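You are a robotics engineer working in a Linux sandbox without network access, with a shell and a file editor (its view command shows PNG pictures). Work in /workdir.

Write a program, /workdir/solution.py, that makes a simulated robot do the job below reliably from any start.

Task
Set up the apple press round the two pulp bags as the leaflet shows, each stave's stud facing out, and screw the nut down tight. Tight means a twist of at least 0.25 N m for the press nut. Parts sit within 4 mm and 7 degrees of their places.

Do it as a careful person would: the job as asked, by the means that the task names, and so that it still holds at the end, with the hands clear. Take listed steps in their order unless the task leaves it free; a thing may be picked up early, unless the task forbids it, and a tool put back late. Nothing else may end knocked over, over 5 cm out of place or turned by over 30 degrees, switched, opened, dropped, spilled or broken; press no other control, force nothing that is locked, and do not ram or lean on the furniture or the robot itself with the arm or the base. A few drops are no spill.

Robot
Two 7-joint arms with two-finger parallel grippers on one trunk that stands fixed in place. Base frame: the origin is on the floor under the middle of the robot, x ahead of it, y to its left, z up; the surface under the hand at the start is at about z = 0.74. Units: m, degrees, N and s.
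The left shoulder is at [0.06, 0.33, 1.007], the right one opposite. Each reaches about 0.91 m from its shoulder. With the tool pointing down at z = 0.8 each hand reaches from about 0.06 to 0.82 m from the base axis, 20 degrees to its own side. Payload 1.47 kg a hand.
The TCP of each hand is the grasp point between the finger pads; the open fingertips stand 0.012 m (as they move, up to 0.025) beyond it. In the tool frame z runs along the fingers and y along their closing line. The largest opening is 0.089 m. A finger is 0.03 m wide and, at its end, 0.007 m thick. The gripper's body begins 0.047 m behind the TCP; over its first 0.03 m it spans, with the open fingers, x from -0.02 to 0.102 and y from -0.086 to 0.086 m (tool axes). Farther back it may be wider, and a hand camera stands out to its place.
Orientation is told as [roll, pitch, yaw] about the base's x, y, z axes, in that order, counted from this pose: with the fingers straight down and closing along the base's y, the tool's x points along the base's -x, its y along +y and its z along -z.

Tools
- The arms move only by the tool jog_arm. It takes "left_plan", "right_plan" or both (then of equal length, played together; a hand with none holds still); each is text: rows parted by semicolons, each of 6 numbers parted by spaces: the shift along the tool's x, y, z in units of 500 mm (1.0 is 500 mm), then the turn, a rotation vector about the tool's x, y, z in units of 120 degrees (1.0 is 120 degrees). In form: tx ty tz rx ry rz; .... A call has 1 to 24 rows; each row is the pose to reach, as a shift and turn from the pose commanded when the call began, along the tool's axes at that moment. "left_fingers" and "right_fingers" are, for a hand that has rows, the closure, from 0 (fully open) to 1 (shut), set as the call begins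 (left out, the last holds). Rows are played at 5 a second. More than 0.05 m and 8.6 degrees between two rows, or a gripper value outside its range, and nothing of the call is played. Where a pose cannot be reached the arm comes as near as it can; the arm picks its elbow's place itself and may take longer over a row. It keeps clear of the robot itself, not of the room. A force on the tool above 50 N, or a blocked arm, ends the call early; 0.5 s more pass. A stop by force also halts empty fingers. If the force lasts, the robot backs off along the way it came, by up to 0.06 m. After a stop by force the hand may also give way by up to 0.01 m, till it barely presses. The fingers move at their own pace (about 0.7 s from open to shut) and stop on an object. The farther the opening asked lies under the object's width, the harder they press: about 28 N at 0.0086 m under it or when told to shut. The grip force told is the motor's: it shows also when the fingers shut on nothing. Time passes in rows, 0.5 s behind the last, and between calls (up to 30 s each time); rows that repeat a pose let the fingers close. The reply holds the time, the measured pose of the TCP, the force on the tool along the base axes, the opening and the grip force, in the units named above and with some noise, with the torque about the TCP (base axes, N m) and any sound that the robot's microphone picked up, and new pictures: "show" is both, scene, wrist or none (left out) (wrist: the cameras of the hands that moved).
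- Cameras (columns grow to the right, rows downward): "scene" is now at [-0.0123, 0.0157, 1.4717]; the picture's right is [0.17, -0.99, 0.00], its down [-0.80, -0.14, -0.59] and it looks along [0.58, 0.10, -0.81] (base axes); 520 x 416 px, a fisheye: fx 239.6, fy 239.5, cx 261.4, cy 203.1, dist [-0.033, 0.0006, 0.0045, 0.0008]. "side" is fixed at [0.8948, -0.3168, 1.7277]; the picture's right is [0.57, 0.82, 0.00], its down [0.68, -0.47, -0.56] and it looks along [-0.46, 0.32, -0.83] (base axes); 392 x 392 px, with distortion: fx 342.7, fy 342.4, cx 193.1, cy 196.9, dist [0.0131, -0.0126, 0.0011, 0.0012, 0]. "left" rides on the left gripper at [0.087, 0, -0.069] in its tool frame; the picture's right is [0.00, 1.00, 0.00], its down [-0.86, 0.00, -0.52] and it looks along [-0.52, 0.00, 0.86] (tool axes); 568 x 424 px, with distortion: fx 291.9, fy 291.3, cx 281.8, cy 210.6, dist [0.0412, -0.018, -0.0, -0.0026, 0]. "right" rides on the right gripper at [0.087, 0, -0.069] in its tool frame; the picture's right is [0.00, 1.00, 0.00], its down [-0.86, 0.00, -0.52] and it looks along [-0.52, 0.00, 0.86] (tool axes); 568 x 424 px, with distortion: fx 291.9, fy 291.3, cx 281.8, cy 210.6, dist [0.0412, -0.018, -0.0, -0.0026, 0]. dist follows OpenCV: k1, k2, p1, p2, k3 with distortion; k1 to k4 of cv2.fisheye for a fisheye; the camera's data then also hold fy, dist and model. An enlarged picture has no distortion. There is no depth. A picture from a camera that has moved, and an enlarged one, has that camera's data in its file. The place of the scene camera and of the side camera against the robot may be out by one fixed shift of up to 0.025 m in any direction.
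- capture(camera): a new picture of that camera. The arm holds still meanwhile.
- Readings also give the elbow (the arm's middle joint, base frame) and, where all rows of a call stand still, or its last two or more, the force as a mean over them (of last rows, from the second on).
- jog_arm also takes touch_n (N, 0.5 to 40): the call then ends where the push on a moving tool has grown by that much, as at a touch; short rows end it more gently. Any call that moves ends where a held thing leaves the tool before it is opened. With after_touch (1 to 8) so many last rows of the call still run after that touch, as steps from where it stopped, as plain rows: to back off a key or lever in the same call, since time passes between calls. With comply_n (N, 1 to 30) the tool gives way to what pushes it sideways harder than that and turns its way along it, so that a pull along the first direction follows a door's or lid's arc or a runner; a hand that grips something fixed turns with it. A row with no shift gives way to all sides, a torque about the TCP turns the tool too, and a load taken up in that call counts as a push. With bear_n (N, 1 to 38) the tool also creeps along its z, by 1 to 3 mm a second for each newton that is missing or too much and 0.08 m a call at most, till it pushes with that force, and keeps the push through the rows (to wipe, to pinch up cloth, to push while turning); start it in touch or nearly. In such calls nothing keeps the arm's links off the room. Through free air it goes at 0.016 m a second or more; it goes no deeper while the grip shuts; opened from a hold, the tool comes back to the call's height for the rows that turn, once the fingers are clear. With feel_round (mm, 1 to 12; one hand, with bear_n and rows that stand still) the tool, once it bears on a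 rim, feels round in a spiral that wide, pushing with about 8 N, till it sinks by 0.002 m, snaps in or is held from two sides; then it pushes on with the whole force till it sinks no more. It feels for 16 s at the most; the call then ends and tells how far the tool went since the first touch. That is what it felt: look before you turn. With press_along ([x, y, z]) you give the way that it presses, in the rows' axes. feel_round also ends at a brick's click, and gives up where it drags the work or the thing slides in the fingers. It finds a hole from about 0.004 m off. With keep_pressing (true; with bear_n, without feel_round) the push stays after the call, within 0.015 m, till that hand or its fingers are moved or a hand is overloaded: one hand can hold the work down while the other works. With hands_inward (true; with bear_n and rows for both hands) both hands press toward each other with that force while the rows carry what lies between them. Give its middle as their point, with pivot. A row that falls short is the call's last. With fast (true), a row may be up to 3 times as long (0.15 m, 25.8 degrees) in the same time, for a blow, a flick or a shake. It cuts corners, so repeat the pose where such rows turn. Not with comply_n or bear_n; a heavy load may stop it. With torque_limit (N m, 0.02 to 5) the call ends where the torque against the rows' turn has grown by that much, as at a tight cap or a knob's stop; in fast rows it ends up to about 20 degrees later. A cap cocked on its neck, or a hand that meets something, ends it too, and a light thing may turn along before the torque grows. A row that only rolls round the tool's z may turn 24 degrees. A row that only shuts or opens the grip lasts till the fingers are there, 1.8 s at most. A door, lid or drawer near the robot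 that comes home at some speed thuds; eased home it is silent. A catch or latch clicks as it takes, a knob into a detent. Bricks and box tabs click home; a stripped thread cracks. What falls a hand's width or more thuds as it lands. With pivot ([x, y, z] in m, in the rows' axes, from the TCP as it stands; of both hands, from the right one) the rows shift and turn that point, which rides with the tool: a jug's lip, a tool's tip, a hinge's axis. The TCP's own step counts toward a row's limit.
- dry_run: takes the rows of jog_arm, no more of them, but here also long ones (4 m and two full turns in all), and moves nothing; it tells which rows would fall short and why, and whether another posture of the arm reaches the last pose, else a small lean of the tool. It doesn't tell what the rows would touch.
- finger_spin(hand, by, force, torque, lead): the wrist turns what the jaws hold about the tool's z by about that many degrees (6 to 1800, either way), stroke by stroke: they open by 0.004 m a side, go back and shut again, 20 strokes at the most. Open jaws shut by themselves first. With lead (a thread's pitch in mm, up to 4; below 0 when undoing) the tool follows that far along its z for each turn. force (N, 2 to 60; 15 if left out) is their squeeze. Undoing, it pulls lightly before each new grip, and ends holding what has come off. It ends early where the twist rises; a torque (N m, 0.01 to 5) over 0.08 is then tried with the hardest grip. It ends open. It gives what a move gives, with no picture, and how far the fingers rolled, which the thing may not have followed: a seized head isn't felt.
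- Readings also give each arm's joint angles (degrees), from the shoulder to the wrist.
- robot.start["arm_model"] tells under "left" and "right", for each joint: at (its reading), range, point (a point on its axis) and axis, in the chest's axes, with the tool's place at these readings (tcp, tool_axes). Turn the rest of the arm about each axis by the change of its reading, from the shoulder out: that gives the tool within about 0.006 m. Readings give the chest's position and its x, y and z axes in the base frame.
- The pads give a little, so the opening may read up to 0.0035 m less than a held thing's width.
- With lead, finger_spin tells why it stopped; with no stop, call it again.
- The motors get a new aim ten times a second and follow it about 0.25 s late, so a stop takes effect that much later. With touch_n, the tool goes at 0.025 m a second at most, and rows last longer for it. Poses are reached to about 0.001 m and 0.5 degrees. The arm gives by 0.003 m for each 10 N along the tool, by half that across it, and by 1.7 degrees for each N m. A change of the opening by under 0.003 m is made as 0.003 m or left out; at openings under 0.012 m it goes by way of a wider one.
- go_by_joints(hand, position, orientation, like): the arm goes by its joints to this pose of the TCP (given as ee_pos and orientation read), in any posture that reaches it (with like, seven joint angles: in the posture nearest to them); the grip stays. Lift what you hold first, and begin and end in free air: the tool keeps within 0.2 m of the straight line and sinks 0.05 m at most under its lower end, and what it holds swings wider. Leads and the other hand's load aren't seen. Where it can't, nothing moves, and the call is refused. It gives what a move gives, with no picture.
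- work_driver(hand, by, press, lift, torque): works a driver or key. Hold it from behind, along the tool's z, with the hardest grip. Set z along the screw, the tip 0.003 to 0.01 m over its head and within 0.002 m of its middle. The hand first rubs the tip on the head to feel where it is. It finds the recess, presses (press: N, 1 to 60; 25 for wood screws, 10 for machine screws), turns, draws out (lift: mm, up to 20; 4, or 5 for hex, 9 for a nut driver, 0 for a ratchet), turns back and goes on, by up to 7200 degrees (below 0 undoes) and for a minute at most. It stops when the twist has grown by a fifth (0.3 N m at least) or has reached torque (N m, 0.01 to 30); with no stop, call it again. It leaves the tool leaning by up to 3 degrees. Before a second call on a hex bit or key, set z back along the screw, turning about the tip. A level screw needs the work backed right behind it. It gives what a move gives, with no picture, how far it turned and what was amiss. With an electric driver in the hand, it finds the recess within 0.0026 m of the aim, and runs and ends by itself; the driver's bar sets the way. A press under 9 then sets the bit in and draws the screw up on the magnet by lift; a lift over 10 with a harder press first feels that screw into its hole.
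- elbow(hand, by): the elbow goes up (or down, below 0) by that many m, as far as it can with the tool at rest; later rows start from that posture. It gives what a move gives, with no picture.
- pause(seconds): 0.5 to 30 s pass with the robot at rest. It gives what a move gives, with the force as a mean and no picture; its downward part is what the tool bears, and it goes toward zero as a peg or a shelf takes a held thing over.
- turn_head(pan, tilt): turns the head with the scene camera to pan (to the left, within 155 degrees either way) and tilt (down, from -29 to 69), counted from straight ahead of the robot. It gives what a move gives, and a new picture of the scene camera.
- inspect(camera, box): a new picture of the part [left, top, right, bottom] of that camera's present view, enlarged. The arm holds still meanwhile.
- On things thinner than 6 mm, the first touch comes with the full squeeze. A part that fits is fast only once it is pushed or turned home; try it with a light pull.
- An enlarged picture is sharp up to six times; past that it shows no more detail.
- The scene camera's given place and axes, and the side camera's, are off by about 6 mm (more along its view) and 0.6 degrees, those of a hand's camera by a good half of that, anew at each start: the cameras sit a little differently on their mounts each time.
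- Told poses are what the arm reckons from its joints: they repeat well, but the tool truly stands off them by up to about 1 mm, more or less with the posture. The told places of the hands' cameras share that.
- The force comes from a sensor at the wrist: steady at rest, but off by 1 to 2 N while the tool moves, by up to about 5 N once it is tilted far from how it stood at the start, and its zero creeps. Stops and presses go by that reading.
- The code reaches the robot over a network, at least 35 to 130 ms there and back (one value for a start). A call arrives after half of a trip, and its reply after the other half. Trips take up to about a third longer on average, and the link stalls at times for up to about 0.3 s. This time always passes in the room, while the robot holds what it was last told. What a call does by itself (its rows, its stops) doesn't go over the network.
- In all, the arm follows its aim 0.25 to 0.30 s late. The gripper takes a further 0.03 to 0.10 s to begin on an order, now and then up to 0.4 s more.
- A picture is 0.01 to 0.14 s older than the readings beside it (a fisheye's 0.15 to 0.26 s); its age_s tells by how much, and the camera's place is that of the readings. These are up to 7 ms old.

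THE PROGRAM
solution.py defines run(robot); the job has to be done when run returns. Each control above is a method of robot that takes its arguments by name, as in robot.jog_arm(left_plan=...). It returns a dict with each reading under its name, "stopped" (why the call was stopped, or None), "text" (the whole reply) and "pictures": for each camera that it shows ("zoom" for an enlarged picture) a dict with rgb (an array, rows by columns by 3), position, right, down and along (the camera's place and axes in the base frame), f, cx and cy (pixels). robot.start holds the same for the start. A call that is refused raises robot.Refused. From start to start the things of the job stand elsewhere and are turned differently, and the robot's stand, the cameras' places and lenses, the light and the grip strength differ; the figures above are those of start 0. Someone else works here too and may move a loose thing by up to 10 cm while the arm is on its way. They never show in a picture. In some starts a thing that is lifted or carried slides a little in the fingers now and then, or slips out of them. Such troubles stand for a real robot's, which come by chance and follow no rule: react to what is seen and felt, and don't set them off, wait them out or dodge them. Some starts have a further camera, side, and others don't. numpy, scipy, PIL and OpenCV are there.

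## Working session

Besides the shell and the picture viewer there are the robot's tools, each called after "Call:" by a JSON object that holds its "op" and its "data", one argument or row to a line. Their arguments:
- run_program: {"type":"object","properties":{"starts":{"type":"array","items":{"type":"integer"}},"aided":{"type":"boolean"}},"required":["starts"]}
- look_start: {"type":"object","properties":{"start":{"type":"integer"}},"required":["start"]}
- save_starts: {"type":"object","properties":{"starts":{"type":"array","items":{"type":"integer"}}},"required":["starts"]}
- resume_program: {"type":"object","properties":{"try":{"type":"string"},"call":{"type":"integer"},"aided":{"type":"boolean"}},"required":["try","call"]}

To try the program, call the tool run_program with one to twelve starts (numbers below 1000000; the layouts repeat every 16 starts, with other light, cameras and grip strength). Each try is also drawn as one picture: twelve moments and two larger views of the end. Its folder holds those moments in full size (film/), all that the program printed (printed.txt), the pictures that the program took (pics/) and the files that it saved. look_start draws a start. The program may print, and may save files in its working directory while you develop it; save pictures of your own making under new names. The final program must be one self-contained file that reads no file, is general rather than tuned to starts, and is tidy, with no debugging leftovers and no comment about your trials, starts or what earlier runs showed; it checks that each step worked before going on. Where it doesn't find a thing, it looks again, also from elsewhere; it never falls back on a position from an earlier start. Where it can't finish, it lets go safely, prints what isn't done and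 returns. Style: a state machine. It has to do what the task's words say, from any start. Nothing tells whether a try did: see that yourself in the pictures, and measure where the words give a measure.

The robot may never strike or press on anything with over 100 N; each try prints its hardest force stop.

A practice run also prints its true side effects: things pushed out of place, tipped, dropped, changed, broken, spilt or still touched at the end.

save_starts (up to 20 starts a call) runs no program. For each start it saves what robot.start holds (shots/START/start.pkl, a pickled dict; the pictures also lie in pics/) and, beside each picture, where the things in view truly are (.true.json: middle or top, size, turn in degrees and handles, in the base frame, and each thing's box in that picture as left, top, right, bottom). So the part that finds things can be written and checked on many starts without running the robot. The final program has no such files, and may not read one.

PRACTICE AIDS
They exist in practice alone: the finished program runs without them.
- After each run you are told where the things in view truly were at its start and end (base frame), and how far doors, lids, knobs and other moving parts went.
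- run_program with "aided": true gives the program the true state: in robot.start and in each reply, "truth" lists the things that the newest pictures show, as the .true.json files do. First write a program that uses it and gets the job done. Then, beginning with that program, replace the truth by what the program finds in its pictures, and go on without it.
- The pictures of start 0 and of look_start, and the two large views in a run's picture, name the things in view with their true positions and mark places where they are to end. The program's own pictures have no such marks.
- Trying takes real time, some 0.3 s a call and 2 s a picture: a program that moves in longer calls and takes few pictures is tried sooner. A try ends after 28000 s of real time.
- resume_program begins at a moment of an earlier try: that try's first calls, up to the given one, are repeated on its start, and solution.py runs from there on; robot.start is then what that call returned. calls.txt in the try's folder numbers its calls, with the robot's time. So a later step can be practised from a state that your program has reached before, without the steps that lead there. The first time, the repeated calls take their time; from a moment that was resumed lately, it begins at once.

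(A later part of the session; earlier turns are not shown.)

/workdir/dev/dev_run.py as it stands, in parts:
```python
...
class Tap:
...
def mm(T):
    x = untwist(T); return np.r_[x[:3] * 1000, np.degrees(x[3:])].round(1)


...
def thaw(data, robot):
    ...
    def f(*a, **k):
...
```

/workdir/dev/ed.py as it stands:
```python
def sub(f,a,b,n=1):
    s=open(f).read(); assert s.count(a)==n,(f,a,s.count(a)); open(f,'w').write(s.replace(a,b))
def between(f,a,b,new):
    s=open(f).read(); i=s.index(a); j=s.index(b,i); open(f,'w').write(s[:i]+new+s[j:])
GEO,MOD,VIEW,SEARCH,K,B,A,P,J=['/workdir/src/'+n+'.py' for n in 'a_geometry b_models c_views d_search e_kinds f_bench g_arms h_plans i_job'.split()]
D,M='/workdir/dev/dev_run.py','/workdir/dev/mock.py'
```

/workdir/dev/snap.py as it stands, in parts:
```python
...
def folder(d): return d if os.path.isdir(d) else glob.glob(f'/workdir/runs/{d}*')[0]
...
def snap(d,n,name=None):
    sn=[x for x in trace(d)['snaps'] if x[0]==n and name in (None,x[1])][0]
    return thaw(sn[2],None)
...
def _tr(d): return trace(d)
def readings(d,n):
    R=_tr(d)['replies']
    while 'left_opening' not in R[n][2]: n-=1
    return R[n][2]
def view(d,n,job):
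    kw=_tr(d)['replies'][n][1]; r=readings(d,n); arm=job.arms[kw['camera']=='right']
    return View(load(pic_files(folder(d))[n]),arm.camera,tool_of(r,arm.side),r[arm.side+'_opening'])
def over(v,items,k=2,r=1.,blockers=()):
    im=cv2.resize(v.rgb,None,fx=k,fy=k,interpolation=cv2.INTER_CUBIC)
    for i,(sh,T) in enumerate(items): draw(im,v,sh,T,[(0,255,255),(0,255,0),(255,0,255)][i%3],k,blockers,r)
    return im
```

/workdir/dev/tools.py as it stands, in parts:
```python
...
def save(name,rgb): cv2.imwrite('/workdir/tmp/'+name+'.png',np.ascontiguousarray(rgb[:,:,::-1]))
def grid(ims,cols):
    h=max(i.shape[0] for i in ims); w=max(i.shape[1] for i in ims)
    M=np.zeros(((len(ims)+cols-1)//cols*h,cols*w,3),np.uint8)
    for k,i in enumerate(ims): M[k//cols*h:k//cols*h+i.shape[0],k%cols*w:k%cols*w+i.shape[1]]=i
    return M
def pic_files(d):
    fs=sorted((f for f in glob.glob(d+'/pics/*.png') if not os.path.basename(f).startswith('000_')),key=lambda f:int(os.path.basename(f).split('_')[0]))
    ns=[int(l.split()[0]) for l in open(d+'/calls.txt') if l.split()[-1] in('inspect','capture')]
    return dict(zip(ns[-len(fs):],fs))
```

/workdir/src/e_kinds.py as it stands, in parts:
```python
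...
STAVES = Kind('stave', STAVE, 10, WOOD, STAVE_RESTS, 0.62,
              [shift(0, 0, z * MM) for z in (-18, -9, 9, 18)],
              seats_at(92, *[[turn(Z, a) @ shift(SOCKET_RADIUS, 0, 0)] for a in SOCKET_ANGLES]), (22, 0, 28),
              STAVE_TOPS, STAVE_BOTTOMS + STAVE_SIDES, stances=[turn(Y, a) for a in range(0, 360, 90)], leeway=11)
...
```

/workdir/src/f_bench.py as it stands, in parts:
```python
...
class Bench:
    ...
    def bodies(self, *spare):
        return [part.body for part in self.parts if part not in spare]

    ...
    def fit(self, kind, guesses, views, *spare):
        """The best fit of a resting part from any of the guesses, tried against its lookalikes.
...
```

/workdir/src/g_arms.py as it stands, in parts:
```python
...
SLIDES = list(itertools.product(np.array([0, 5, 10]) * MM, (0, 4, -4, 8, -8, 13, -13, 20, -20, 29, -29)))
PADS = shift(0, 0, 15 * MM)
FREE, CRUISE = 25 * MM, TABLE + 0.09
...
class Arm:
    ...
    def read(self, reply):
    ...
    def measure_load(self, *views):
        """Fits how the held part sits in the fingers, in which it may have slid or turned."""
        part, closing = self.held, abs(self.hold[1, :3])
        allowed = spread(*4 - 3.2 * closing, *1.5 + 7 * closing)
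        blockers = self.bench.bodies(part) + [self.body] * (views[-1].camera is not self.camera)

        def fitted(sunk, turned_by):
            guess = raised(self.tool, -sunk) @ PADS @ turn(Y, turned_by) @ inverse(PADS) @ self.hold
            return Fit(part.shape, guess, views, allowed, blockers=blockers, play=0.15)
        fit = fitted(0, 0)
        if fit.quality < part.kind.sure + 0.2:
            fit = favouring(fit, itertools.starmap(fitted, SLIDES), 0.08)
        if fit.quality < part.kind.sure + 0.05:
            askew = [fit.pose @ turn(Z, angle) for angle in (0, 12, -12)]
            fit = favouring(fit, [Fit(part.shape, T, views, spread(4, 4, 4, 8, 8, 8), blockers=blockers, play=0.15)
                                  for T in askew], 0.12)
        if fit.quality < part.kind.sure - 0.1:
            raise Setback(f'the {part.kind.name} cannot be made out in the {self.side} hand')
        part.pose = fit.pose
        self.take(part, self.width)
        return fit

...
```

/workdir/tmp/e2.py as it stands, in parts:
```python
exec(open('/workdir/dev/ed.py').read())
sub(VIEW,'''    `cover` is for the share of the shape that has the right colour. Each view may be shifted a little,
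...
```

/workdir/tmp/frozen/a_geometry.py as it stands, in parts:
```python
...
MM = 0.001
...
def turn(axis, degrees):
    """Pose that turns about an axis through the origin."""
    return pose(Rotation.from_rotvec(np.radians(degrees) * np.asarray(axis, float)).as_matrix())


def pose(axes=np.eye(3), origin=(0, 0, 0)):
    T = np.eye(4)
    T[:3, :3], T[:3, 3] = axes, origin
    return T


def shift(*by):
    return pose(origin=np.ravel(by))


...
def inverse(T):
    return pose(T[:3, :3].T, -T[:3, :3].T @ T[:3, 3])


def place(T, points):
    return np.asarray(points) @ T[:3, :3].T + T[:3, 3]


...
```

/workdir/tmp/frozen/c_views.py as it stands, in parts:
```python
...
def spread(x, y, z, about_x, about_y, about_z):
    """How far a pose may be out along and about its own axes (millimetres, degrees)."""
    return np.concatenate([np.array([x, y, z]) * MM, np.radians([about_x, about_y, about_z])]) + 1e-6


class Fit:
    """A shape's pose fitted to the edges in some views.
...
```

View /workdir/tmp/a.png

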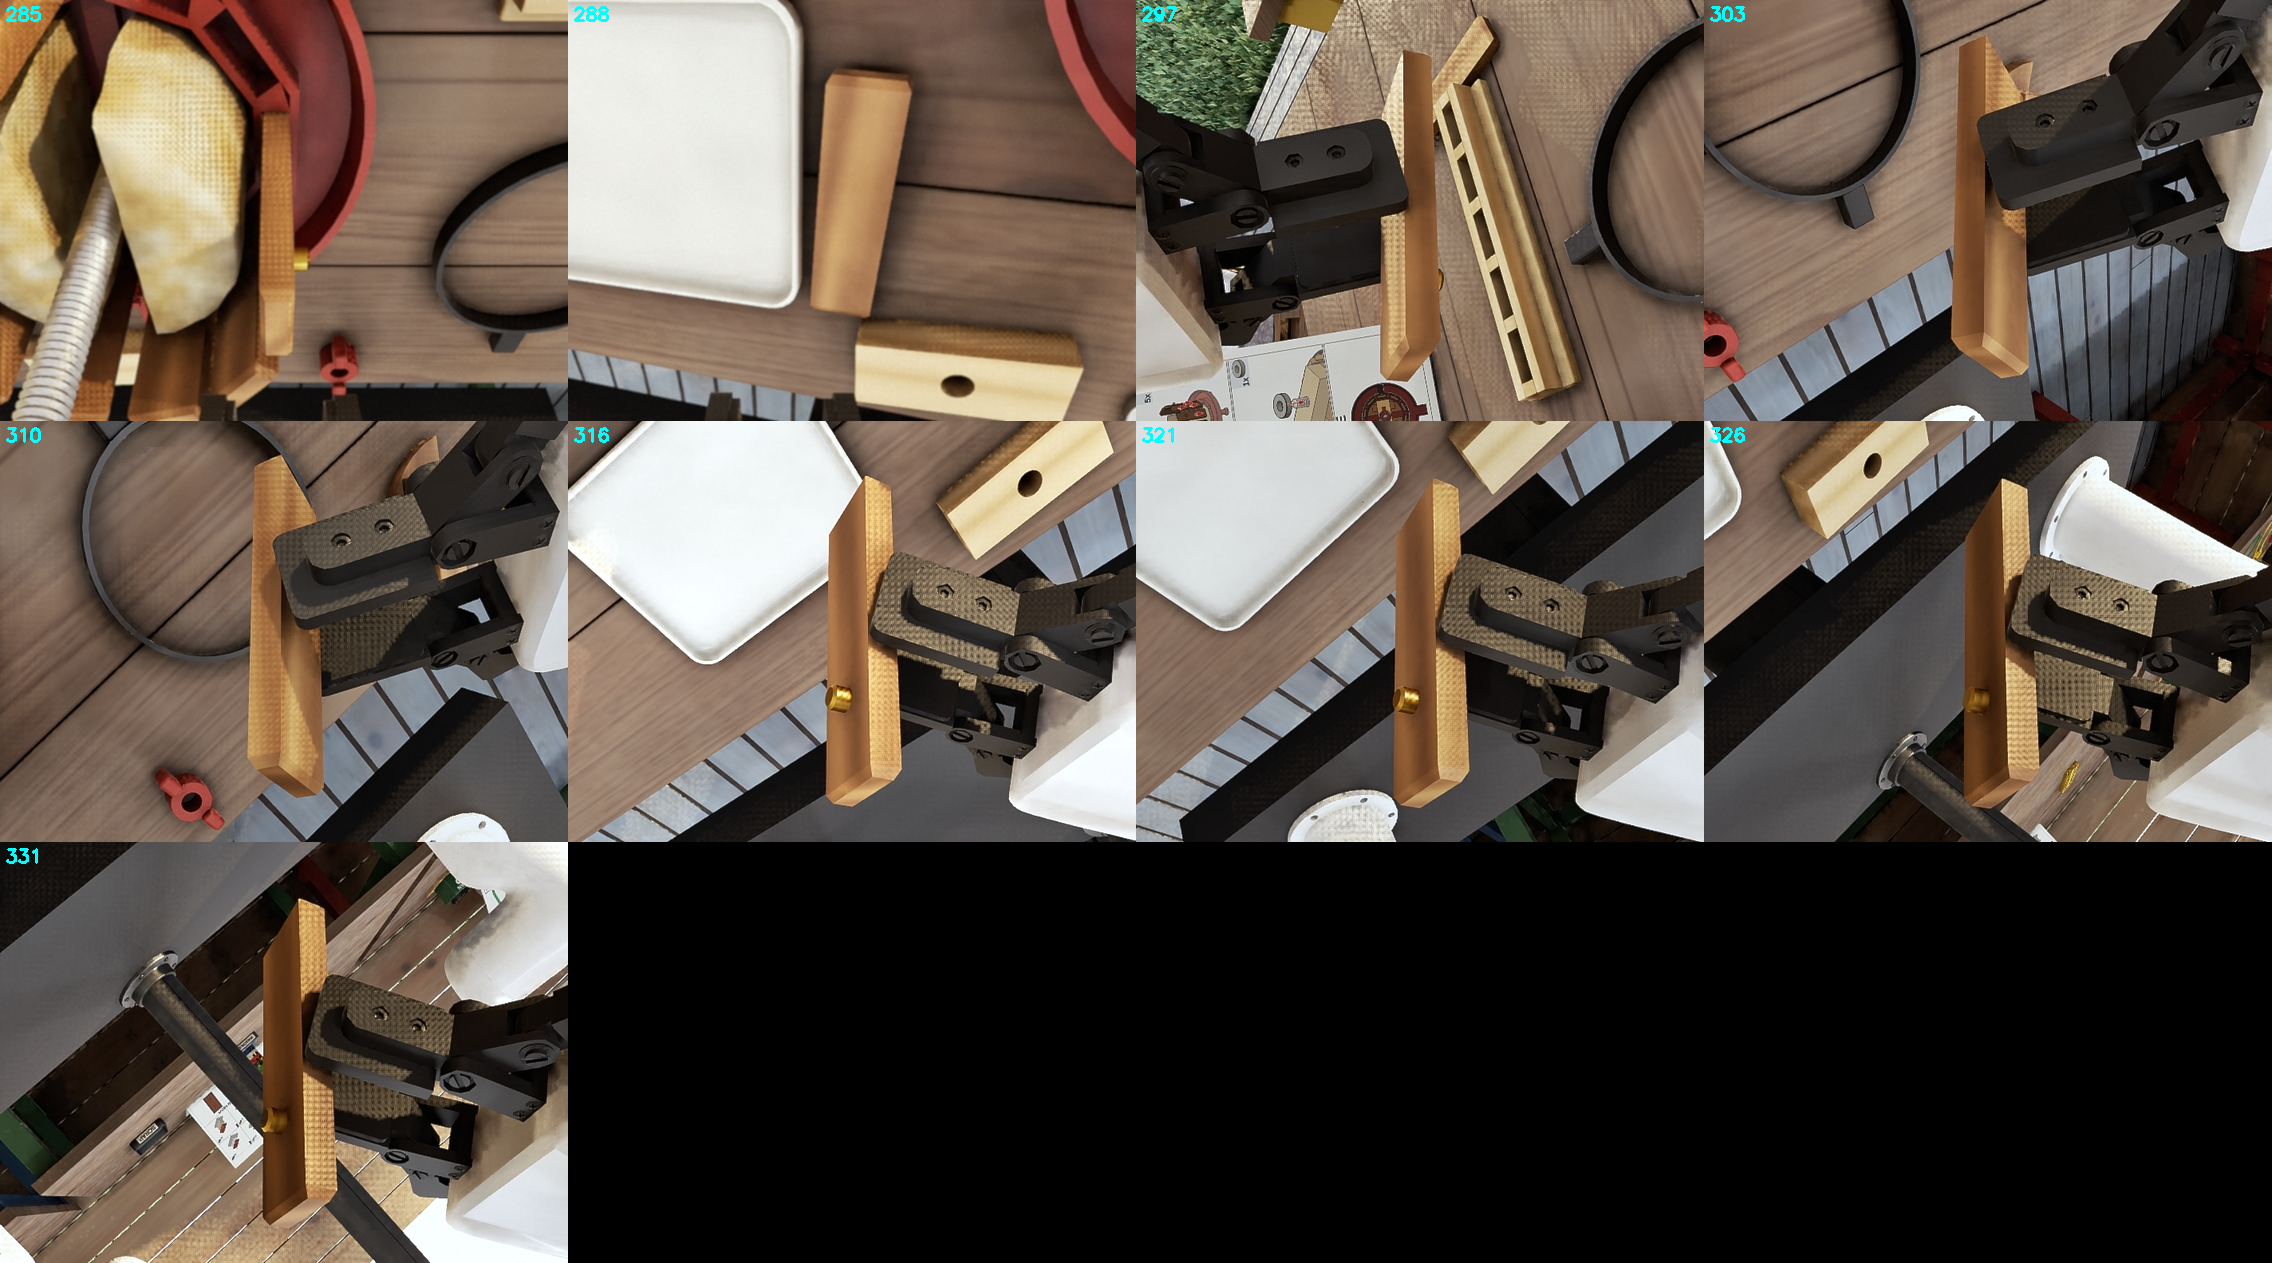

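```bash
cd /workdir; cat dev/dev_run.py; cat src/c_views.py | sed -n 95,253p
```

```text
# ---- development harness (not part of the final program)
import base64, io, pickle, time, traceback, zlib
np.set_printoptions(precision=2, suppress=True, linewidth=220)
RESUME = None
STOP_AFTER = None
LOG = []


class Tap:
    def __init__(self, robot, n=0):
        self.robot, self.n, self.t, self.replies = robot, n, robot.start['t'], {}
        self.start, self.Refused = robot.start, robot.Refused

    def __getattr__(self, name):
        def call(**kw):
            try:
                r = getattr(self.robot, name)(**kw)
            except self.Refused as e:
                note('   REFUSED', name, e); self.replies.setdefault(('refused', self.n), []).append((name, str(e), kw)); raise
            self.n += 1; self.t = r.get('t', self.t)
            self.replies[self.n] = (name, kw, {k: v for k, v in r.items() if k != 'pictures'}, list(r.get('pictures') or {}))
            if r.get('stopped'): note('   stop', self.n, r['stopped'][:150])
            if 'sound' in r.get('text', '') or 'heard' in r.get('text', ''): note('   SOUND', self.n, [l for l in r['text'].splitlines() if 'sound' in l or 'heard' in l])
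            return r
        return call


def note(*a):
    line = ' '.join(str(round(float(x), 3)) if isinstance(x, (float, np.floating)) else str(x) for x in a)
    LOG.append(line)
    with open('log.txt', 'a') as f: f.write(line + '\n')


def mm(T):
    x = untwist(T); return np.r_[x[:3] * 1000, np.degrees(x[3:])].round(1)


def _truth(arm):
    t = arm.robot.replies[arm.robot.n][2].get('truth') or []
    h = [x for x in t if 'hoop' in x['name']]; s = [x for x in t if x['name'] == 'stave']
    if not h or len(s) < 10: return ''
    c = np.array([x['centre'] for x in s])[:, :2] * 1000; m = c.mean(0)
    o = np.argsort(np.degrees(np.arctan2(*(c - m).T[::-1])) % 360)
    return f"{(np.array(h[0]['centre']) * 1000).round()} {h[0]['tilt']} {''.join(str(s[i]['tilt']) for i in o)} r {np.linalg.norm(c - m, axis=1).mean():.2f}"


def _statics():
    out = {}
    for k in KINDS:
        out[id(k)] = ('kind', k.name); out[id(k.shape)] = ('shape', k.name)
        for i, g in enumerate(k.grasps): out[id(g)] = ('grasp', k.name, i)
    return out


def freeze(job):
    st = _statics()
    class P(pickle.Pickler):
        def persistent_id(self, o):
            if o is job.arms[0].robot: return ('robot',)
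            if isinstance(o, type) and globals().get(o.__name__) is o: return ('class', o.__name__)
            return st.get(id(o))
    f = io.BytesIO(); P(f).dump(job); return zlib.compress(f.getvalue())


def thaw(data, robot):
    kinds = {k.name: k for k in KINDS}
    class U(pickle.Unpickler):
        def persistent_load(self, p):
            if p[0] == 'robot': return robot
            if p[0] == 'class': return globals()[p[1]]
            k = kinds[p[1]]
            return k if p[0] == 'kind' else k.shape if p[0] == 'shape' else k.grasps[min(p[2], len(k.grasps) - 1)]
    job = U(io.BytesIO(zlib.decompress(data))).load()
    job.__dict__.setdefault('truings', 3)
    for a in job.arms:
        if 'force' in a.__dict__: a.wrench = np.append(a.force, a.moment); job.idle = np.r_[0, 0, 0, 0, 0, job.idle_twist]
    return job


def tell_plan(p):
    if p is None: return ''
    s = f'{type(p).__name__} {p.arm.side[0]} {p.part.kind.name} at {(p.part.middle*1000).round().astype(int)} tip {(place(inverse(p.part.pose), p.tool[:3,3])*1000).round().astype(int) if type(p).__name__ in ("Pick","Drag") else (p.tool[:3,3]*1000).round().astype(int)} z {p.tool[:3,2]}'
    for k in ('opening', 'seat', 'by'):
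        if hasattr(p, k): s += f' {k} {np.round(getattr(p, k), 3) if getattr(p, k) is not None else None}'
    if hasattr(p, 'way'): s += f' way {len(p.way)}'
    return s


SNAPS, FITS = [], []


def _wrap_state(name):
    inner = getattr(Job, name)
    def state(self):
        tap = self.arms[0].robot
        SNAPS.append((tap.n, name, freeze(self)))
        note(f'[{tap.n} t={tap.t:.0f} cpu={time.process_time():.0f}]', name.upper(), tell_plan(self.plan) if name in ('look', 'hand_over', 'line_up') else '')
        if STOP_AFTER and STOP_AFTER(self, name): return State.DONE
        try:
            return inner(self)
        except Setback as e:
            note('   SETBACK', e); raise
    setattr(Job, name, state)


for _s in State:
    if _s is not State.DONE: _wrap_state(_s.name.lower())


def _wrap(owner, name, tell):
    inner = owner[name] if isinstance(owner, dict) else getattr(owner, name)
    def f(*a, **k):
        first = len(FITS); before = tell(*a) if tell else None
        try:
            r = inner(*a, **k)
        except Setback:
            r = 'setback'; raise
        finally:
            best = max(FITS[first:], key=lambda f: f.merit, default=None)
            if before: before(locals().get('r'), best)
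            del FITS[first:]
        return r
    owner.__setitem__(name, f) if isinstance(owner, dict) else setattr(owner, name, f)


_fit_init = Fit.__init__
def _fit(self, *a, **k):
    _fit_init(self, *a, **k); FITS.append(self)
Fit.__init__ = _fit


def _moved(label, part):
    T = part.pose
    return lambda r, f: note('  ', label, part.kind.name, r if isinstance(r, (bool, np.bool_, str)) else '', *(('q', f.quality, 'c', f.cover, 'n', f.count, mm(inverse(T) @ f.pose)) if f else ()))


def _parts(b):
    def tell(r, f):
        note('   found', ' '.join(f'{k.name[:5]}:{len(b.of(k))}' for k in KINDS), 'MISSING ' + ','.join(k.name for k in KINDS if b.missing(k)) if any(map(b.missing, KINDS)) else '')
    return tell


_wrap(Bench, 'refit', lambda b, p, v, m: _moved('refit', p) if len(v) == 1 else (lambda r, f, m=_moved('refit', p): r or m(r, f)))
_wrap(Bench, 'press_as_shown', lambda b, *a: _moved('press', b.press))
_wrap(Bench, 'is_seated', lambda b, p, *a: _moved('seated', p))
_wrap(Bench, 'survey', lambda b, *a: _parts(b))
_wrap(Arm, 'measure_load', lambda a, *v: _moved('load', a.held))
_wrap(Arm, 'grip', lambda a, p, w: lambda r, f: note('   grip', a.opening * 1000, a.wrench[:3], a.other.wrench[:3]))
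_wrap(Arm, 'feel', lambda a, g, *k: lambda r, f: note('   feel', r, mm(inverse(g) @ a.tool), a.wrench))
_wrap(Arm, 'ease_in', lambda a, w, o: lambda r, f: note('   ease', mm(inverse(w[-1]) @ a.tool), a.wrench[:3]))
_wrap(globals(), 'calibrate', lambda p, v: lambda r, f: note('   calibrate', r[1], r[0][:3, 3] * 1000, heading(r[0]), *[mm(inverse(c.told) @ c.mount) for c in dict.fromkeys(w.camera for w in v)]))
_wrap(globals(), 'find_stud', lambda s, v, b: (lambda r, f, T=s.pose: note('   stud', s.stud_seen, 'flip', round(apart(T, s.pose)[1]), np.array([stud_mark(s.pose @ t, v, b) for t in STAVE_TWINS]))) if len(v) == 1 else None)


def run(robot):
    if RESUME:
        n, name, data = pickle.loads(base64.b85decode(RESUME))
        tap = Tap(robot, n); job = thaw(data, tap); state = State[name.upper()]
    else:
        tap = Tap(robot); job = Job(tap); state = State.FIND_PRESS
    try:
        job.run(state)
    except Exception:
        note(traceback.format_exc()); print(traceback.format_exc()[-1200:])
    finally:
        note('END', tap.n, tap.t, time.process_time())
        SNAPS.append((tap.n, 'finish', freeze(job)))
        pickle.dump(dict(snaps=SNAPS, replies=tap.replies), open('trace.pkl', 'wb'))
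    return job
    merit = np.sqrt(peak) * (peak >= before) * (peak > after) * np.exp(-0.8 * (offsets / reach) ** 2)
    i, k = np.arange(len(pixels)), merit.argmax(1)
    bend = np.minimum(before[i, k] - 2 * peak[i, k] + after[i, k], -1e-9)
    offset = offsets[k] + step * np.clip((before[i, k] - after[i, k]) / (2 * bend), -0.5, 0.5)
    return offset, peak[i, k] * (merit[i, k] > 0)


def visible_edges(shape, T, view, blockers):
    """Which of the shape's edge points a view should show."""
    eye = place(inverse(T), view.pose[:3, 3])
    sight = unit(eye - shape.points)
    one, other = (sight * shape.normals).sum(1), (sight * shape.others).sum(1)
    seen = (np.maximum(one, other) > 0.12) & (shape.sharp | (np.minimum(one, other) < 0.15))
    seen &= abs((sight * shape.tangents).sum(1)) < 0.93
    if seen.any():
        seen[seen] = ~shape.hides(eye, shape.points[seen])
        seen[seen] = view.shows(place(T, shape.points[seen]), 5, blockers)
    return seen


class Match:
    """How the edges in one view lie against a shape's edges, as weighted linear equations.

    `rows @ x = gaps` asks for the twist x of the shape, in its own frame, that closes the gaps.
    """

    def __init__(self, shape, T, view, reach, seen):
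        points, tangents = shape.points[seen], shape.tangents[seen]
        pixels, depth = view.project(place(T, points))
        along = unit(view.project(place(T, points + 0.1 * MM * tangents))[0] - pixels)
        pixel = np.median(depth) / view.f
        reach = max(reach, 1.5 * pixel)
        offset, contrast = find_edges(view, pixels, along, reach / pixel)
        across = along[:, ::-1] * [-1, 1]
        slant = (across * (pixels - view.centre)).sum(1) / view.f
        normal = np.column_stack([across, -slant]) @ (inverse(T) @ view.pose)[:3, :3].T
        self.rows = np.hstack([normal, np.cross(points, normal)])
        self.gaps, self.directions = offset * depth / view.f, abs(tangents).argmax(1)
        clear = np.clip((contrast - 0.02) / 0.06, 0, 1)
        self.scale = max(0.5 * pixel, 0.3 * reach)
        self.trust = clear / (1.5 * pixel + 0.4 * MM) ** 2
        self.agreement = clear * np.exp(-0.5 * (self.gaps / (0.6 * pixel + 0.3 * MM)) ** 2)


def solve_matches(matches, maps, spread, towards):
    """Robust least squares for unknowns x with a prior; `maps` give each match's twist from x."""
    rows = np.vstack([m.rows @ A for m, A in zip(matches, maps)])
    gaps, trust = (np.concatenate([getattr(m, k) for m in matches]) for k in ('gaps', 'trust'))
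    scale = np.concatenate([np.full(len(m.gaps), m.scale) for m in matches])
    prior, x = spread ** -2.0, np.zeros(len(spread))
    for widen in (2.0, 1.4, 1.0, 1.0):
        weight = trust / (1 + ((rows @ x - gaps) / (widen * scale)) ** 2) ** 2
        information = rows.T @ (rows * weight[:, None]) + np.diag(prior)
        x = np.linalg.solve(information, rows.T @ (weight * gaps) + prior * towards)
    return x


def spread(x, y, z, about_x, about_y, about_z):
    """How far a pose may be out along and about its own axes (millimetres, degrees)."""
    return np.concatenate([np.array([x, y, z]) * MM, np.radians([about_x, about_y, about_z])]) + 1e-6


class Fit:
    """A shape's pose fitted to the edges in some views.

    `due` counts the edge points to be seen along each of the shape's axes, and `found` those that were.
    `cover` is for the share of the shape that has the right colour. The `allowed` spread is along the
    shape's own axes, or else along the bench's. Each view may be shifted by some `play`, as its arm stands off.
    """

    def __init__(self, shape, guess, views, allowed, reaches=(4, 2.5, 1.5, 1), blockers=(), play=0.5, own=True):
        self.pose, self.cover, self.found, self.due = guess, 0.0, np.zeros(3), np.zeros(3)
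        slips, axes = np.zeros((len(views), 3)), adjoint(np.eye(4) if own else pose(guess[:3, :3].T))
        for k, reach in enumerate([*reaches, reaches[-1]]):
            if k in (0, len(reaches) - 1):
                seen = [visible_edges(shape, self.pose, view, blockers) for view in views]
            used = [i for i in range(len(views)) if seen[i].sum() > 3]
            if not used:
                return
            matches = [Match(shape, self.pose @ shift(slips[i]), views[i], reach * MM, seen[i]) for i in used]
            maps = np.tile(axes @ np.eye(6, 6 + slips.size), (len(used), 1, 1))
            for A, i in zip(maps, used):
                A[:3, 6 + 3 * i:9 + 3 * i] = np.eye(3)
            spreads = np.concatenate([allowed, np.full(slips.size, play * MM)])
            towards = np.concatenate([untwist(inverse(self.pose) @ guess) @ axes, -slips.ravel()])
            x = solve_matches(matches, maps, spreads, towards)
            self.pose = self.pose @ twist(axes @ x[:6])
            slips += x[6:].reshape(-1, 3)
        for match in matches:
            self.found += np.bincount(match.directions, match.agreement, 3)
            self.due += np.bincount(match.directions, minlength=3)

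    @property
    def count(self):
        return self.due.sum()

    @property
    def quality(self):
        return self.found.sum() / (self.count + 8)

    @property
    def merit(self):
        return self.quality + self.cover

    def convinces(self, quality):
        return self.quality > quality and self.cover > (0.2 if self.quality > quality + 0.1 else 0.4)


def favouring(fit, others, bonus):
    """The best fit, where the others have to beat the first by a bonus."""
    return max([fit, *others], key=lambda other: other.merit + bonus * (other is fit))


def adjoint(T):
    """Matrix that takes a twist in the frame T to the frame that T is given in."""
    A = np.kron(np.eye(2), T[:3, :3])
    A[:3, 3:] = np.cross(T[:3, 3], T[:3, :3].T).T
    return A


def press_fit(guess, view, blockers=()):
    """The press as one view shows it. Its edges run close together, so this starts from all round the guess."""
    fits = []
    for by in level(np.vstack([(0, 0), circle(4, 6), circle(8, 12)]), 0) * MM:
        fits.append(Fit(PRESS, shift(by) @ guess, [view], spread(2, 2, 0.5, 0.01, 0.01, 1), (2.5, 2, 1.5, 1), blockers))
        if fits[-1].quality > 0.7:
            break
    return max(fits, key=lambda fit: fit.quality)


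def calibrate(press, views):
    """Fits the cameras' mounts by the open fingers, and then together with the press's pose."""
    cameras = list(dict.fromkeys(view.camera for view in views))
    spreads = np.concatenate([spread(10, 10, 0.3, 0.02, 0.02, 5),
                              np.tile(spread(4, 4, 4, 0.4, 0.4, 0.4), len(cameras)),
                              np.tile(spread(0.5, 0.5, 0.5, 0.05, 0.05, 0.05), len(views))])
    press = guess = on_table(*press[:2, 3], heading(press))
    state = np.zeros((len(spreads) // 6, 6))
    mounts, slips = state[1:1 + len(cameras)], state[1 + len(cameras):]
    for camera in cameras:
        camera.mount = camera.told
    for step, reach in enumerate((8, 6, 4, 3, 2, 1.5, 1.5, 1, 1, 1, 1, 1)):
        if step in (5, 9):
            slips[:] = [untwist(inverse(press) @ press_fit(press, view).pose) for view in views]
        matches, maps = [], []
        for i, view in enumerate(views):
            shown = [(FINGERTIPS, view.tool, []), (PRESS, press @ twist(slips[i]), [0, 1 + len(cameras) + i])]
            for shape, T, moves in shown[:1 + (step >= 5)]:
                seen = visible_edges(shape, T, view, ()) if moves else view.frames(place(T, shape.points), 5)
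                if seen.sum() > 3:
                    blocks = np.zeros((len(state), 6, 6))
                    blocks[moves], blocks[1 + cameras.index(view.camera)] = np.eye(6), -adjoint(inverse(T) @ view.pose)
                    matches.append(Match(shape, T, view, reach * MM, seen))
                    maps.append(np.hstack(blocks))
        state += solve_matches(matches, maps, spreads, -state.ravel()).reshape(-1, 6)
        press = guess @ twist(state[0])
        for camera, change in zip(cameras, mounts):
            camera.mount = camera.told @ twist(change)
    return press, np.concatenate([m.agreement for m in matches]).mean()
```

```bash
cd /workdir; grep -h " grip " runs/037_*/log.txt | awk '{print $2}' | awk '$1>24 && $1<34' | sort -n | awk '{printf "%s ", $1}'; echo
cat > tmp/t1.py <<'E'
exec(open('/workdir/dev/snap.py').read())
import sys
def show(run, n0, n, name='hand_over'):
    job=snap(run,n0,name); arm=job.holder; v=view(run,n,job)
    r=readings(run,n); 
    for a in job.arms: a.read(r)
    part=arm.held
    tr=[x for x in _tr(run)['replies'][n][2].get('truth') or [] if x['name']=='stave']
    t=min(tr,key=lambda x:np.linalg.norm(np.array(x['centre'])-part.middle))
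    print(n,'true centre in part', (place(inverse(part.pose),np.array(t['centre']))*1000).round(1), 'open',arm.opening, 'hold',mm(arm.hold))
    blockers=job.bench.bodies(part)+[arm.body]
    out=[]
    for roll in (0,15,-15,30,-30,45,-45):
        best=max((Fit(STAVE,part.pose@shift(x*MM,0,z*MM)@turn(Z,roll),[v],spread(4,4,4,8,8,8),blockers=blockers,play=0.15) for x in (0,-5,5) for z in (0,-6,6)),key=lambda f:f.quality)
        print('  ',roll,round(best.quality,2),mm(inverse(part.pose)@best.pose)); out.append(best)
    b=max(out,key=lambda f:f.quality)
    return over(v,[(STAVE,part.pose),(STAVE,b.pose)],k=1,blockers=[arm.body])
ims=[show('037_start225',292,297),show('037_start225',297,303),show('037_start225',310,316)]
save('a',grid(ims,3))
E
python3 tmp/t1.py
```

```text
27.5 27.5 27.5 27.7 27.7 27.7 29.5 29.5 29.5 29.6 29.6 29.7 29.7 29.9 29.9 29.9 29.9 29.9 29.9 29.9 29.9 29.9 29.9 29.9 29.9 29.9 29.9 29.9 29.9 29.9 29.9 29.9 29.9 29.9 29.9 29.9 29.9 29.9 29.9 29.9 29.9 29.9 29.9 29.9 29.9 29.9 29.9 29.9 29.9 29.9 29.9 29.9 29.9 29.9 29.9 29.9 29.9 29.9 29.9 29.9 29.9 29.9 29.9 29.9 29.9 29.9 29.9 29.9 29.9 29.9 29.9 29.9 29.9 29.9 29.9 29.9 29.9 29.9 29.9 29.9 29.9 29.9 29.9 29.9 29.9 29.9 29.9 29.9 29.9 29.9 29.9 29.9 29.9 29.9 29.9 29.9 29.9 29.9 29.9 29.9 29.9 29.9 29.9 29.9 29.9 29.9 29.9 29.9 29.9 29.9 29.9 29.9 29.9 29.9 29.9 29.9 29.9 29.9 29.9 29.9 29.9 29.9 29.9 29.9 29.9 29.9 29.9 29.9 29.9 29.9 29.9 29.9 29.9 29.9 29.9 29.9 29.9 29.9 30.0 30.0 30.0 30.0 30.0 30.0 30.0 30.0 30.0 30.0 30.0 30.0 30.0 30.0 30.0 30.0 30.0 30.0 30.0 30.0 30.0 30.0 30.0 30.0 30.0 30.0 30.0 30.0 30.0 30.0 30.0 30.0 30.0 30.0 30.0 30.0 30.0 30.0 30.0 30.0 30.0 30.0 30.0 30.0 30.0 30.0 30.0 30.0 30.0 30.0 30.0 30.0 30.0 30.0 30.0 30.0 30.0 30.2 30.2 30.2 30.3 30.3 30.4 30.4 30.4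 30.4 30.4 30.4 30.4 30.4 30.4 30.4 30.4 30.4 30.8 31.3 33.3 
297 true centre in part [ 3.6 -0.5 -1.9] open 0.0313 hold [  3.7  -0.2  25.5 141.7  -0.4 110.4]
   0 0.74 [ 3.3 -2.8 -4.9  4.4  0.9  1.3]
   15 0.75 [ 6.9 -0.9 -0.2  2.   0.5 15.3]
   -15 0.89 [ -1.3  -0.2  -0.7   0.    0.9 -16.8]
   30 0.55 [-3.8  0.2  7.5  1.   0.4 36. ]
   -30 0.63 [ -2.2   1.6   1.   -0.3   0.8 -20.7]
   45 0.53 [ 4.8 -0.   7.   0.4  0.7 42.8]
   -45 0.48 [ -4.1   1.4   5.2  -4.   -0.6 -31.5]
303 true centre in part [ 1.8  3.  -0.8] open 0.0313 hold [   3.6    3.9   31.6 -106.6  -12.1  135.1]
   0 0.62 [-1.2 -1.4 -5.9  3.1 -0.8  3.2]
   15 0.9 [ 4.8  4.7  0.1  2.2 -0.6 26.9]
   -15 0.56 [  1.6   1.9  -6.9   3.4   0.5 -21.3]
   30 0.89 [ 4.8  4.6  0.1  2.2 -0.6 27. ]
   -30 0.54 [  1.5  -0.4  -6.6  -0.5  -0.1 -21.7]
   45 0.79 [ 4.8  2.8 -4.5  0.4 -0.1 27.5]
   -45 0.5 [  6.5   0.5   0.2   0.1   0.1 -49.1]
316 true centre in part [ 3.6 -1.8 -1. ] open 0.031 hold [  4.7   3.5  33.4   8.9 103.1   8.6]
   0 0.45 [3.3 0.4 6.1 2.6 0.3 2. ]
   15 0.42 [ 5.3  0.6 -1.9 -3.6  0.4  9.8]
   -15 0.91 [  5.7  -1.5   0.7   0.9   0.5 -25.9]
   30 0.47 [-2.3  3.3 -8.   6.3 -1.  25.6]
   -30 0.91 [  5.7  -1.7   0.6   1.    0.5 -26. ]
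   45 0.41 [ 3.8  0.1 -4.6  1.5 -0.4 49.2]
   -45 0.41 [  1.1   0.1   5.1  -2.8  -0.9 -43.5]
```

View /workdir/tmp/a.png

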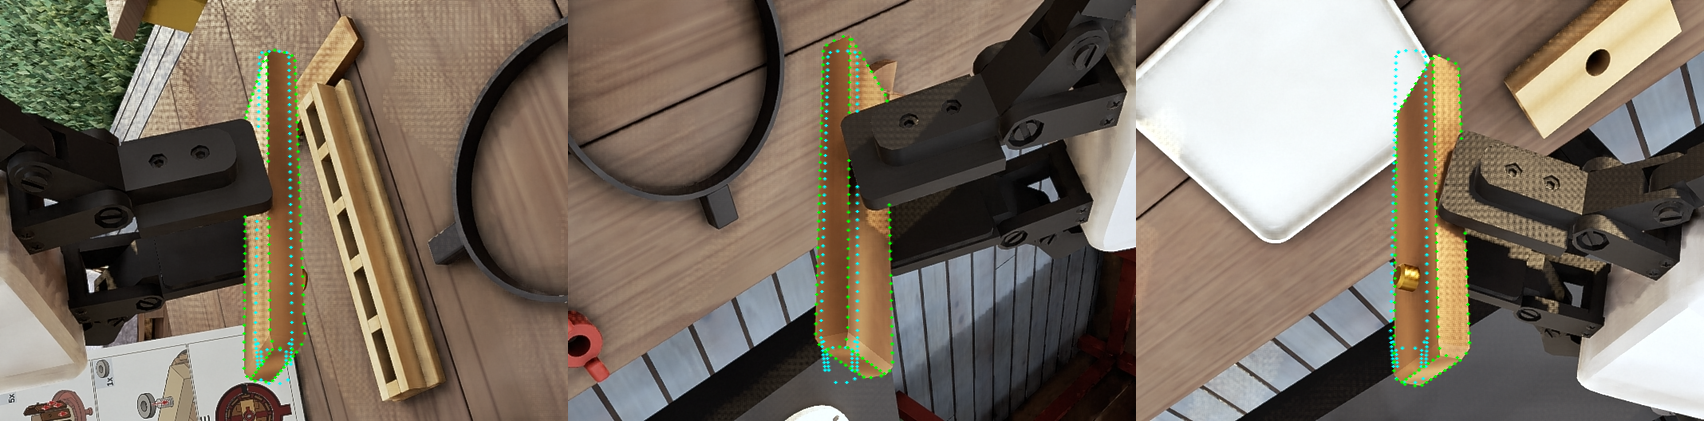

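```bash
cd /workdir; cat > /tmp/e.py <<'E'
exec(open('/workdir/dev/ed.py').read())
sub(A,"""        if fit.quality < part.kind.sure + 0.05:
            askew = [fit.pose @ turn(Z, angle) for angle in (0, 12, -12)]
            fit""","""        if fit.quality < part.kind.sure + (0.2 if part.kind is STAVES and closing[1] > 0.8 else 0.05):
            askew = [fit.pose] + [part.pose @ change for change in ASKEW]
            fit""")
sub(A,"PADS = shift","ASKEW = [shift(x * MM, 0, z * MM) @ turn(Z, a) for x in (0, -5, 5) for z in (0, -6, 6) for a in (14, -14, 28, -28)]\nPADS = shift")
E
python3 /tmp/e.py; cat dev/lib.py
cat > dev/loads.py <<'E'
"""loads.py RUN...: redo measure_load on the recorded pictures of held staves; print where the result differs from the log"""
exec(open('/workdir/dev/snap.py').read())
import sys,time
def note(*a): pass
for run in sys.argv[1:]:
    T=_tr(run); sn=T['snaps']; pics=pic_files(folder(run)); n_all=0
    for (n0,name,data),(n1,_,_) in zip(sn,sn[1:]):
        if name not in ('hand_over','inspect'): continue
        ns=[n for n in pics if n0<n<=n1]
        if not ns: continue
        n=ns[0]; job=thaw(data,None); arm=job.holder; v=view(run,n,job)
        for a in job.arms: a.read(readings(run,n))
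        part=arm.held; before=part.pose; t0=time.time(); n_all+=1
        try: fit=arm.measure_load(v); q=fit.quality
        except Setback: q=-1
        d=mm(inverse(before)@part.pose)
        tr=[x for x in T['replies'][n][2].get('truth') or [] if x['name']=='stave']
        e=min((place(inverse(part.pose),np.array(x['centre']))*1000 for x in tr),key=np.linalg.norm).round(1) if tr else ''
        if q<0.82 or abs(d[5])>5 or time.time()-t0>1: print(run,n,name,'open',round(arm.opening*1000,1),'q',round(q,2),d,'err',e,round(time.time()-t0,1),flush=True)
    print(run,n_all)
E
python3 dev/loads.py 037_start225 037_start233 037_start213 037_start222 037_start238 2>&1 | tail -50
```

```text
import glob, sys, pickle, json, time
sys.path.insert(0,'/workdir/dev')
for f in sorted(glob.glob(__import__('os').environ.get('SRC','/workdir/src')+'/[a-y]_*.py')): exec(compile(open(f).read(),f,'exec'))
from tools import save, grid, load
R0=np.diag([-1.,1,-1])
def tool_of(r,side): return pose(Rotation.from_euler('xyz',r[side+'_orientation'],degrees=True).as_matrix()@R0,r[side+'_ee_pos'])
NOM=pose(np.array([[0,1,0],[-0.8556,0,-0.5176],[-0.5176,0,0.8556]]).T,[0.087,0,-0.069])
def told_of(p): return pose(Rotation.from_matrix(np.column_stack([p['right'],p['down'],p['along']])).as_matrix(),p['position'])
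def load_rec(s):
    rec=pickle.load(open(glob.glob(f'/workdir/runs/00[67]_start{s}/rec.pkl')[0],'rb'))
    cams={}; vs=[]
    for r in rec:
        T=told_of(r['pic'])@inverse(NOM)
        if r['side'] not in cams: cams[r['side']]=Camera(r['pic'],T)
        v=View(r['pic'],cams[r['side']],T,0.0889); v.side=r['side']; v.tag=r['tag']; vs.append(v)
    return cams,vs
def truth(s):
    th={}
    for f in glob.glob(f'/workdir/shots/{s%16}/pics/*.true.json'):
        for t in json.load(open(f))['things']: th[(t['name'],tuple(t['centre']))]=t
    return list(th.values())
def draw(im,view,shape,T,col=(0,255,255),scale=1,blockers=(),r=1.0):
    ok=visible_edges(shape,T,view,blockers)
    for p in view.project(place(T,shape.points[ok]))[0]:
        p=(p+.5)*scale-.5
        cv2.circle(im,(int(p[0]*16),int(p[1]*16)),int(16*r),col,-1,cv2.LINE_AA,4)
    return im
def load_cal(s):
    cal=pickle.load(open('/workdir/tmp/cal.pkl','rb'))
    cams,vs=load_rec(s)
    for k in cams: cams[k].mount=cal[s][1][k]
    return cal[s][0],cams,vs
def onz(v,uv,z):
    d=v.pose[:3,:3]@np.r_[(np.array(uv,float)-v.centre)/v.f,1]; e=v.pose[:3,3]
    return e+d*(z-e[2])/d[2]
def tri(vs,uvs):
    M=np.zeros((3,3));b=np.zeros(3)
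    for v,uv in zip(vs,uvs):
        d=unit(v.pose[:3,:3]@np.r_[(np.array(uv,float)-v.centre)/v.f,1]);Q=np.eye(3)-np.outer(d,d);M+=Q;b+=Q@v.pose[:3,3]
    P=np.linalg.solve(M,b); return P,np.array([np.linalg.norm(v.project(P)[0]-uv) for v,uv in zip(vs,uvs)])
def crop(v,P,half,scale):
    u=v.project(np.array(P))[0].round().astype(int)
    M=np.array([[scale,0,(half-u[0]+.5)*scale-.5],[0,scale,(half-u[1]+.5)*scale-.5]],float)
    return cv2.warpAffine(v.rgb,M,(2*half*scale,2*half*scale),flags=cv2.INTER_CUBIC),M
def cropdraw(v,P,half,scale,items,r=1.0):
    im,M=crop(v,P,half,scale)
    for shape,T in items:
        ok=visible_edges(shape,T,v,())
        for p in v.project(place(T,shape.points[ok]))[0]:
            p=M@np.r_[p,1]; cv2.circle(im,(int(p[0]*16),int(p[1]*16)),int(16*r),(0,255,255),-1,cv2.LINE_AA,4)
    return im
def edges_of(*pieces): return joined(*[hull_edges(p) for p in pieces])
def pfit(build,p0,Ts,viewsets,names=None,reaches=(4,3,2,1.5,1,1),step=3.0,allowed=None,prior=5.0,blockers=None):
    """build(p)->(pieces,edges); poses Ts (one per view set) and parameters fitted together"""
    p=np.array(p0,float); Ts=list(Ts); n=len(p)
    allowed=spread(5,5,.01,.001,.001,5) if allowed is None else allowed
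    for reach in reaches:
        pcs,ed=build(p); sh=Shape(pcs,ed,step)
        cnt=[len(spaced(a,b,step)) for a,b,_,_ in ed]
        def pts(q): return np.vstack([a+(np.arange(c)[:,None]+.5)/c*(b-a) for (a,b,_,_),c in zip(build(q)[1],cnt)])*MM
        D=np.stack([(pts(p+0.01*e)-sh.points)/0.01 for e in np.eye(n)],-1)
        ms=[];maps=[]
        for k,(T,vs) in enumerate(zip(Ts,viewsets)):
            for v in vs:
                seen=visible_edges(sh,T,v,blockers[k] if blockers else ())
                if seen.sum()<4: continue
                m=Match(sh,T,v,reach*MM,seen)
                rows=np.zeros((len(m.gaps),n+6*len(Ts)))
                rows[:,:n]=np.einsum('ni,nij->nj',m.rows[:,:3],D[seen]); rows[:,n+6*k:n+6*k+6]=m.rows
                m.rows=rows; ms.append(m); maps.append(np.eye(rows.shape[1]))
        x=d=solve_matches(ms,maps,np.r_[np.full(n,prior),np.tile(allowed,len(Ts))],np.zeros(n+6*len(Ts)))
        p+=x[:n]; Ts=[T@twist(x[n+6*k:n+6*k+6]) for k,T in enumerate(Ts)]
    print(dict(zip(names or range(n),p.round(2).tolist())),'doubt',d[:n].round(2),'q %.2f'%np.concatenate([m.agreement for m in ms]).mean())
    return p,Ts,Shape(*build(p),step)
def ortho(vs,x0,x1,y0,y1,res,z=0.74,mode='median'):
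    xs=np.arange(x1,x0,-res); ys=np.arange(y1,y0,-res)
    G=np.stack(np.broadcast_arrays(xs[:,None],ys[None,:],z),-1)
    out=[]
    for v in vs:
        u,d=v.project(G); im=sample(v.rgb.astype(np.float32),u)
        ok=(u>1).all(-1)&(u<v.size-2).all(-1)&(d>0)
        if v.tag=='survey': ok&=(u[...,1]<265)
        im[~ok]=np.nan; out.append(im)
    import warnings
    with warnings.catch_warnings():
        warnings.simplefilter('ignore'); return np.nan_to_num(np.nanmedian(out,0)).astype(np.uint8)
037_start225 87 hand_over open 29.9 q 0.79 [ 0.1  0.1  0.7 -0.1  0.1 -0.8] err [ 3.4 -0.2  0.2] 0.5
037_start225 129 hand_over open 29.9 q 0.8 [ 1.6 -0.2  0.3 -1.   0.1 -0.2] err [ 1.9 -0.4 -0.3] 0.4
037_start225 156 hand_over open 29.9 q 0.79 [ 0.4  0.1 -2.7  0.2 -0.2  0. ] err [ 4.1 -0.8  0.3] 0.4
037_start225 183 hand_over open 29.9 q 0.78 [-0.5  0.2 -0.3  0.9  0.   2.1] err [ 4.4 -0.   0.4] 0.4
037_start225 212 hand_over open 29.9 q 0.82 [ 1.4 -0.   1.6 -0.3 -0.4  1.4] err [ 3.   0.9 -0.3] 0.4
037_start225 237 hand_over open 29.9 q 0.75 [-0.   0.2 -1.9  0.2  0.3 -0. ] err [ 3.7 -0.9  0.3] 0.4
037_start225 242 hand_over open 29.9 q 0.81 [ 0.8  0.  -2.1 -0.6  0.4 -0.2] err [ 3.7 -0.9 -0.3] 0.4
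037_start225 297 hand_over open 31.3 q 0.89 [ -1.3  -0.2  -0.7   0.    0.8 -16.8] err [ 4.8  1.1 -1.2] 0.5
037_start225 303 hand_over open 31.3 q 0.89 [ 4.8  4.6  0.1  2.2 -0.6 27. ] err [-3.4 -0.1 -0.8] 0.4
037_start225 310 hand_over open 31.3 q 0.84 [ 4.2  4.7 -0.4  2.6 -0.5 26.7] err [-2.7  0.   0.2] 0.4
037_start225 316 hand_over open 31.0 q 0.91 [  5.7  -1.7   0.6   1.    0.5 -26. ] err [-1.9 -1.1 -1.7] 0.4
037_start225 321 hand_over open 31.0 q 0.91 [  5.6  -2.1   1.    1.    0.5 -25.9] err [-1.2 -1.  -1. ] 0.4
037_start225 326 hand_over open 31.0 q 0.91 [  5.9  -2.4   0.6   1.    0.6 -25.5] err [-2.  -0.7 -1.2] 0.5
037_start225 331 hand_over open 31.0 q 0.91 [  6.6  -2.6   0.6   1.1   0.7 -25.6] err [-2.1 -0.7 -0.4] 0.4
037_start225 397 hand_over open 10.1 q 0.8 [-0.1 -3.9 -0.  -1.9 -0.2  0.3] err [ 2.8 -0.2 -2.7] 0.2
037_start225 19
037_start233 97 hand_over open 29.9 q 0.81 [ 2.1 -0.1  2.  -0.2  0.8 -1.6] err [2.6 0.9 0.3] 0.5
037_start233 121 hand_over open 29.9 q -1 [0. 0. 0. 0. 0. 0.] err [10.2 -0.5 -2. ] 0.5
037_start233 126 hand_over open 29.9 q -1 [0. 0. 0. 0. 0. 0.] err [10.7 -0.2 -1.9] 0.5
037_start233 131 hand_over open 29.9 q 0.62 [ 7.5  0.8 -7.8  2.1  3.4  1.8] err [ 2.5 -0.2  6.5] 0.5
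037_start233 136 hand_over open 29.9 q 0.66 [-0.1  0.1  0.6  0.   0.3  1.4] err [-3.1  0.6 -7.7] 0.6
037_start233 142 hand_over open 29.9 q 0.58 [-0.5 -0.1  0.5 -0.4 -0.6 -0. ] err [-2.2  0.1  6.9] 0.5
037_start233 154 hand_over open 29.9 q 0.73 [ 4.2 -2.5  1.1  0.1  3.1 -0.5] err [1.  2.6 4.4] 0.4
037_start233 239 hand_over open 29.9 q 0.78 [ 1.1  0.2  0.1 -0.  -0.4 -0.6] err [2.4 1.  0.1] 0.5
037_start233 245 hand_over open 29.9 q 0.72 [ 0.4 -0.3 -0.7 -0.3 -0.3  0.4] err [ 2.8 -1.  -0.1] 0.4
037_start233 299 hand_over open 29.9 q 0.79 [ 1.1  0.1 -0.1 -0.1  0.   1.3] err [ 2.4  0.7 -0.2] 0.5
037_start233 324 hand_over open 29.9 q 0.77 [ 4.1  0.3 -1.7  0.5  2.2 -0.3] err [2.9 0.2 0.2] 0.4
037_start233 381 hand_over open 30.4 q 0.73 [ 2.  -0.7 -0.4  0.2  0.1 -6.5] err [ 1.9  0.4 -0.5] 0.4
037_start233 21
037_start213 115 hand_over open 29.9 q 0.76 [ 1.7  0.1 -0.3  0.3  0.1  2.1] err [2.8 0.3 0.2] 0.4
037_start213 169 hand_over open 30.3 q 0.77 [ 2.8 -0.8 -0.5  0.1 -0.5 -4.6] err [2.6 1.4 0.6] 0.5
037_start213 222 hand_over open 29.9 q 0.81 [ 1.4 -0.4 -2.3 -0.7  0.3 -0.4] err [ 2.7 -0.4  2.1] 0.4
037_start213 307 hand_over open 29.9 q 0.76 [ 1.8 -0.1 -2.   0.3  0.2  1.2] err [2.  0.9 1.3] 0.4
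037_start213 12
037_start222 87 hand_over open 30.0 q 0.71 [ 3.   0.1 -2.   0.4  1.1  0.3] err [ 2.6 -0.4  3.1] 0.4
037_start222 139 hand_over open 30.4 q 0.73 [ 1.1 -1.   1.  -0.3 -0.   4.2] err [ 3.3  1.2 -0.8] 0.4
037_start222 193 hand_over open 30.0 q 0.78 [-1.2 -0.3 -1.8 -1.  -0.  -1.2] err [3.4 0.3 1.2] 0.4
037_start222 244 hand_over open 30.4 q 0.84 [ 1.5 -2.  -0.2 -0.6 -0.1 -5.6] err [ 2.1  1.  -0.1] 0.5
037_start222 297 hand_over open 30.0 q 0.77 [ 0.6  0.2 -0.9  0.1  0.1  0.1] err [ 3.  -0.4  0.9] 0.4
037_start222 10
037_start238 87 hand_over open 29.9 q 0.7 [ 1.6 -0.2 -0.7 -0.4  0.2  0.2] err [2.1 0.6 1.3] 0.4
037_start238 114 hand_over open 29.9 q 0.81 [ 1.7 -0.1  0.9 -0.1  0.1  1.1] err [ 2.3  1.  -0.2] 0.5
037_start238 167 hand_over open 29.9 q 0.73 [ 3.1  0.  -1.   0.4  2.7  0.6] err [ 3.2 -0.3 -0.4] 0.4
037_start238 293 hand_over open 29.9 q 0.81 [ 4.9  0.  -0.9 -0.5  3.2  0.5] err [ 3.5 -0.8 -0.2] 0.4
037_start238 319 hand_over open 29.9 q 0.68 [ 3.  -0.1 -2.1 -0.7  0.3 -0.4] err [2.3 0.3 2.4] 0.4
037_start238 11
```

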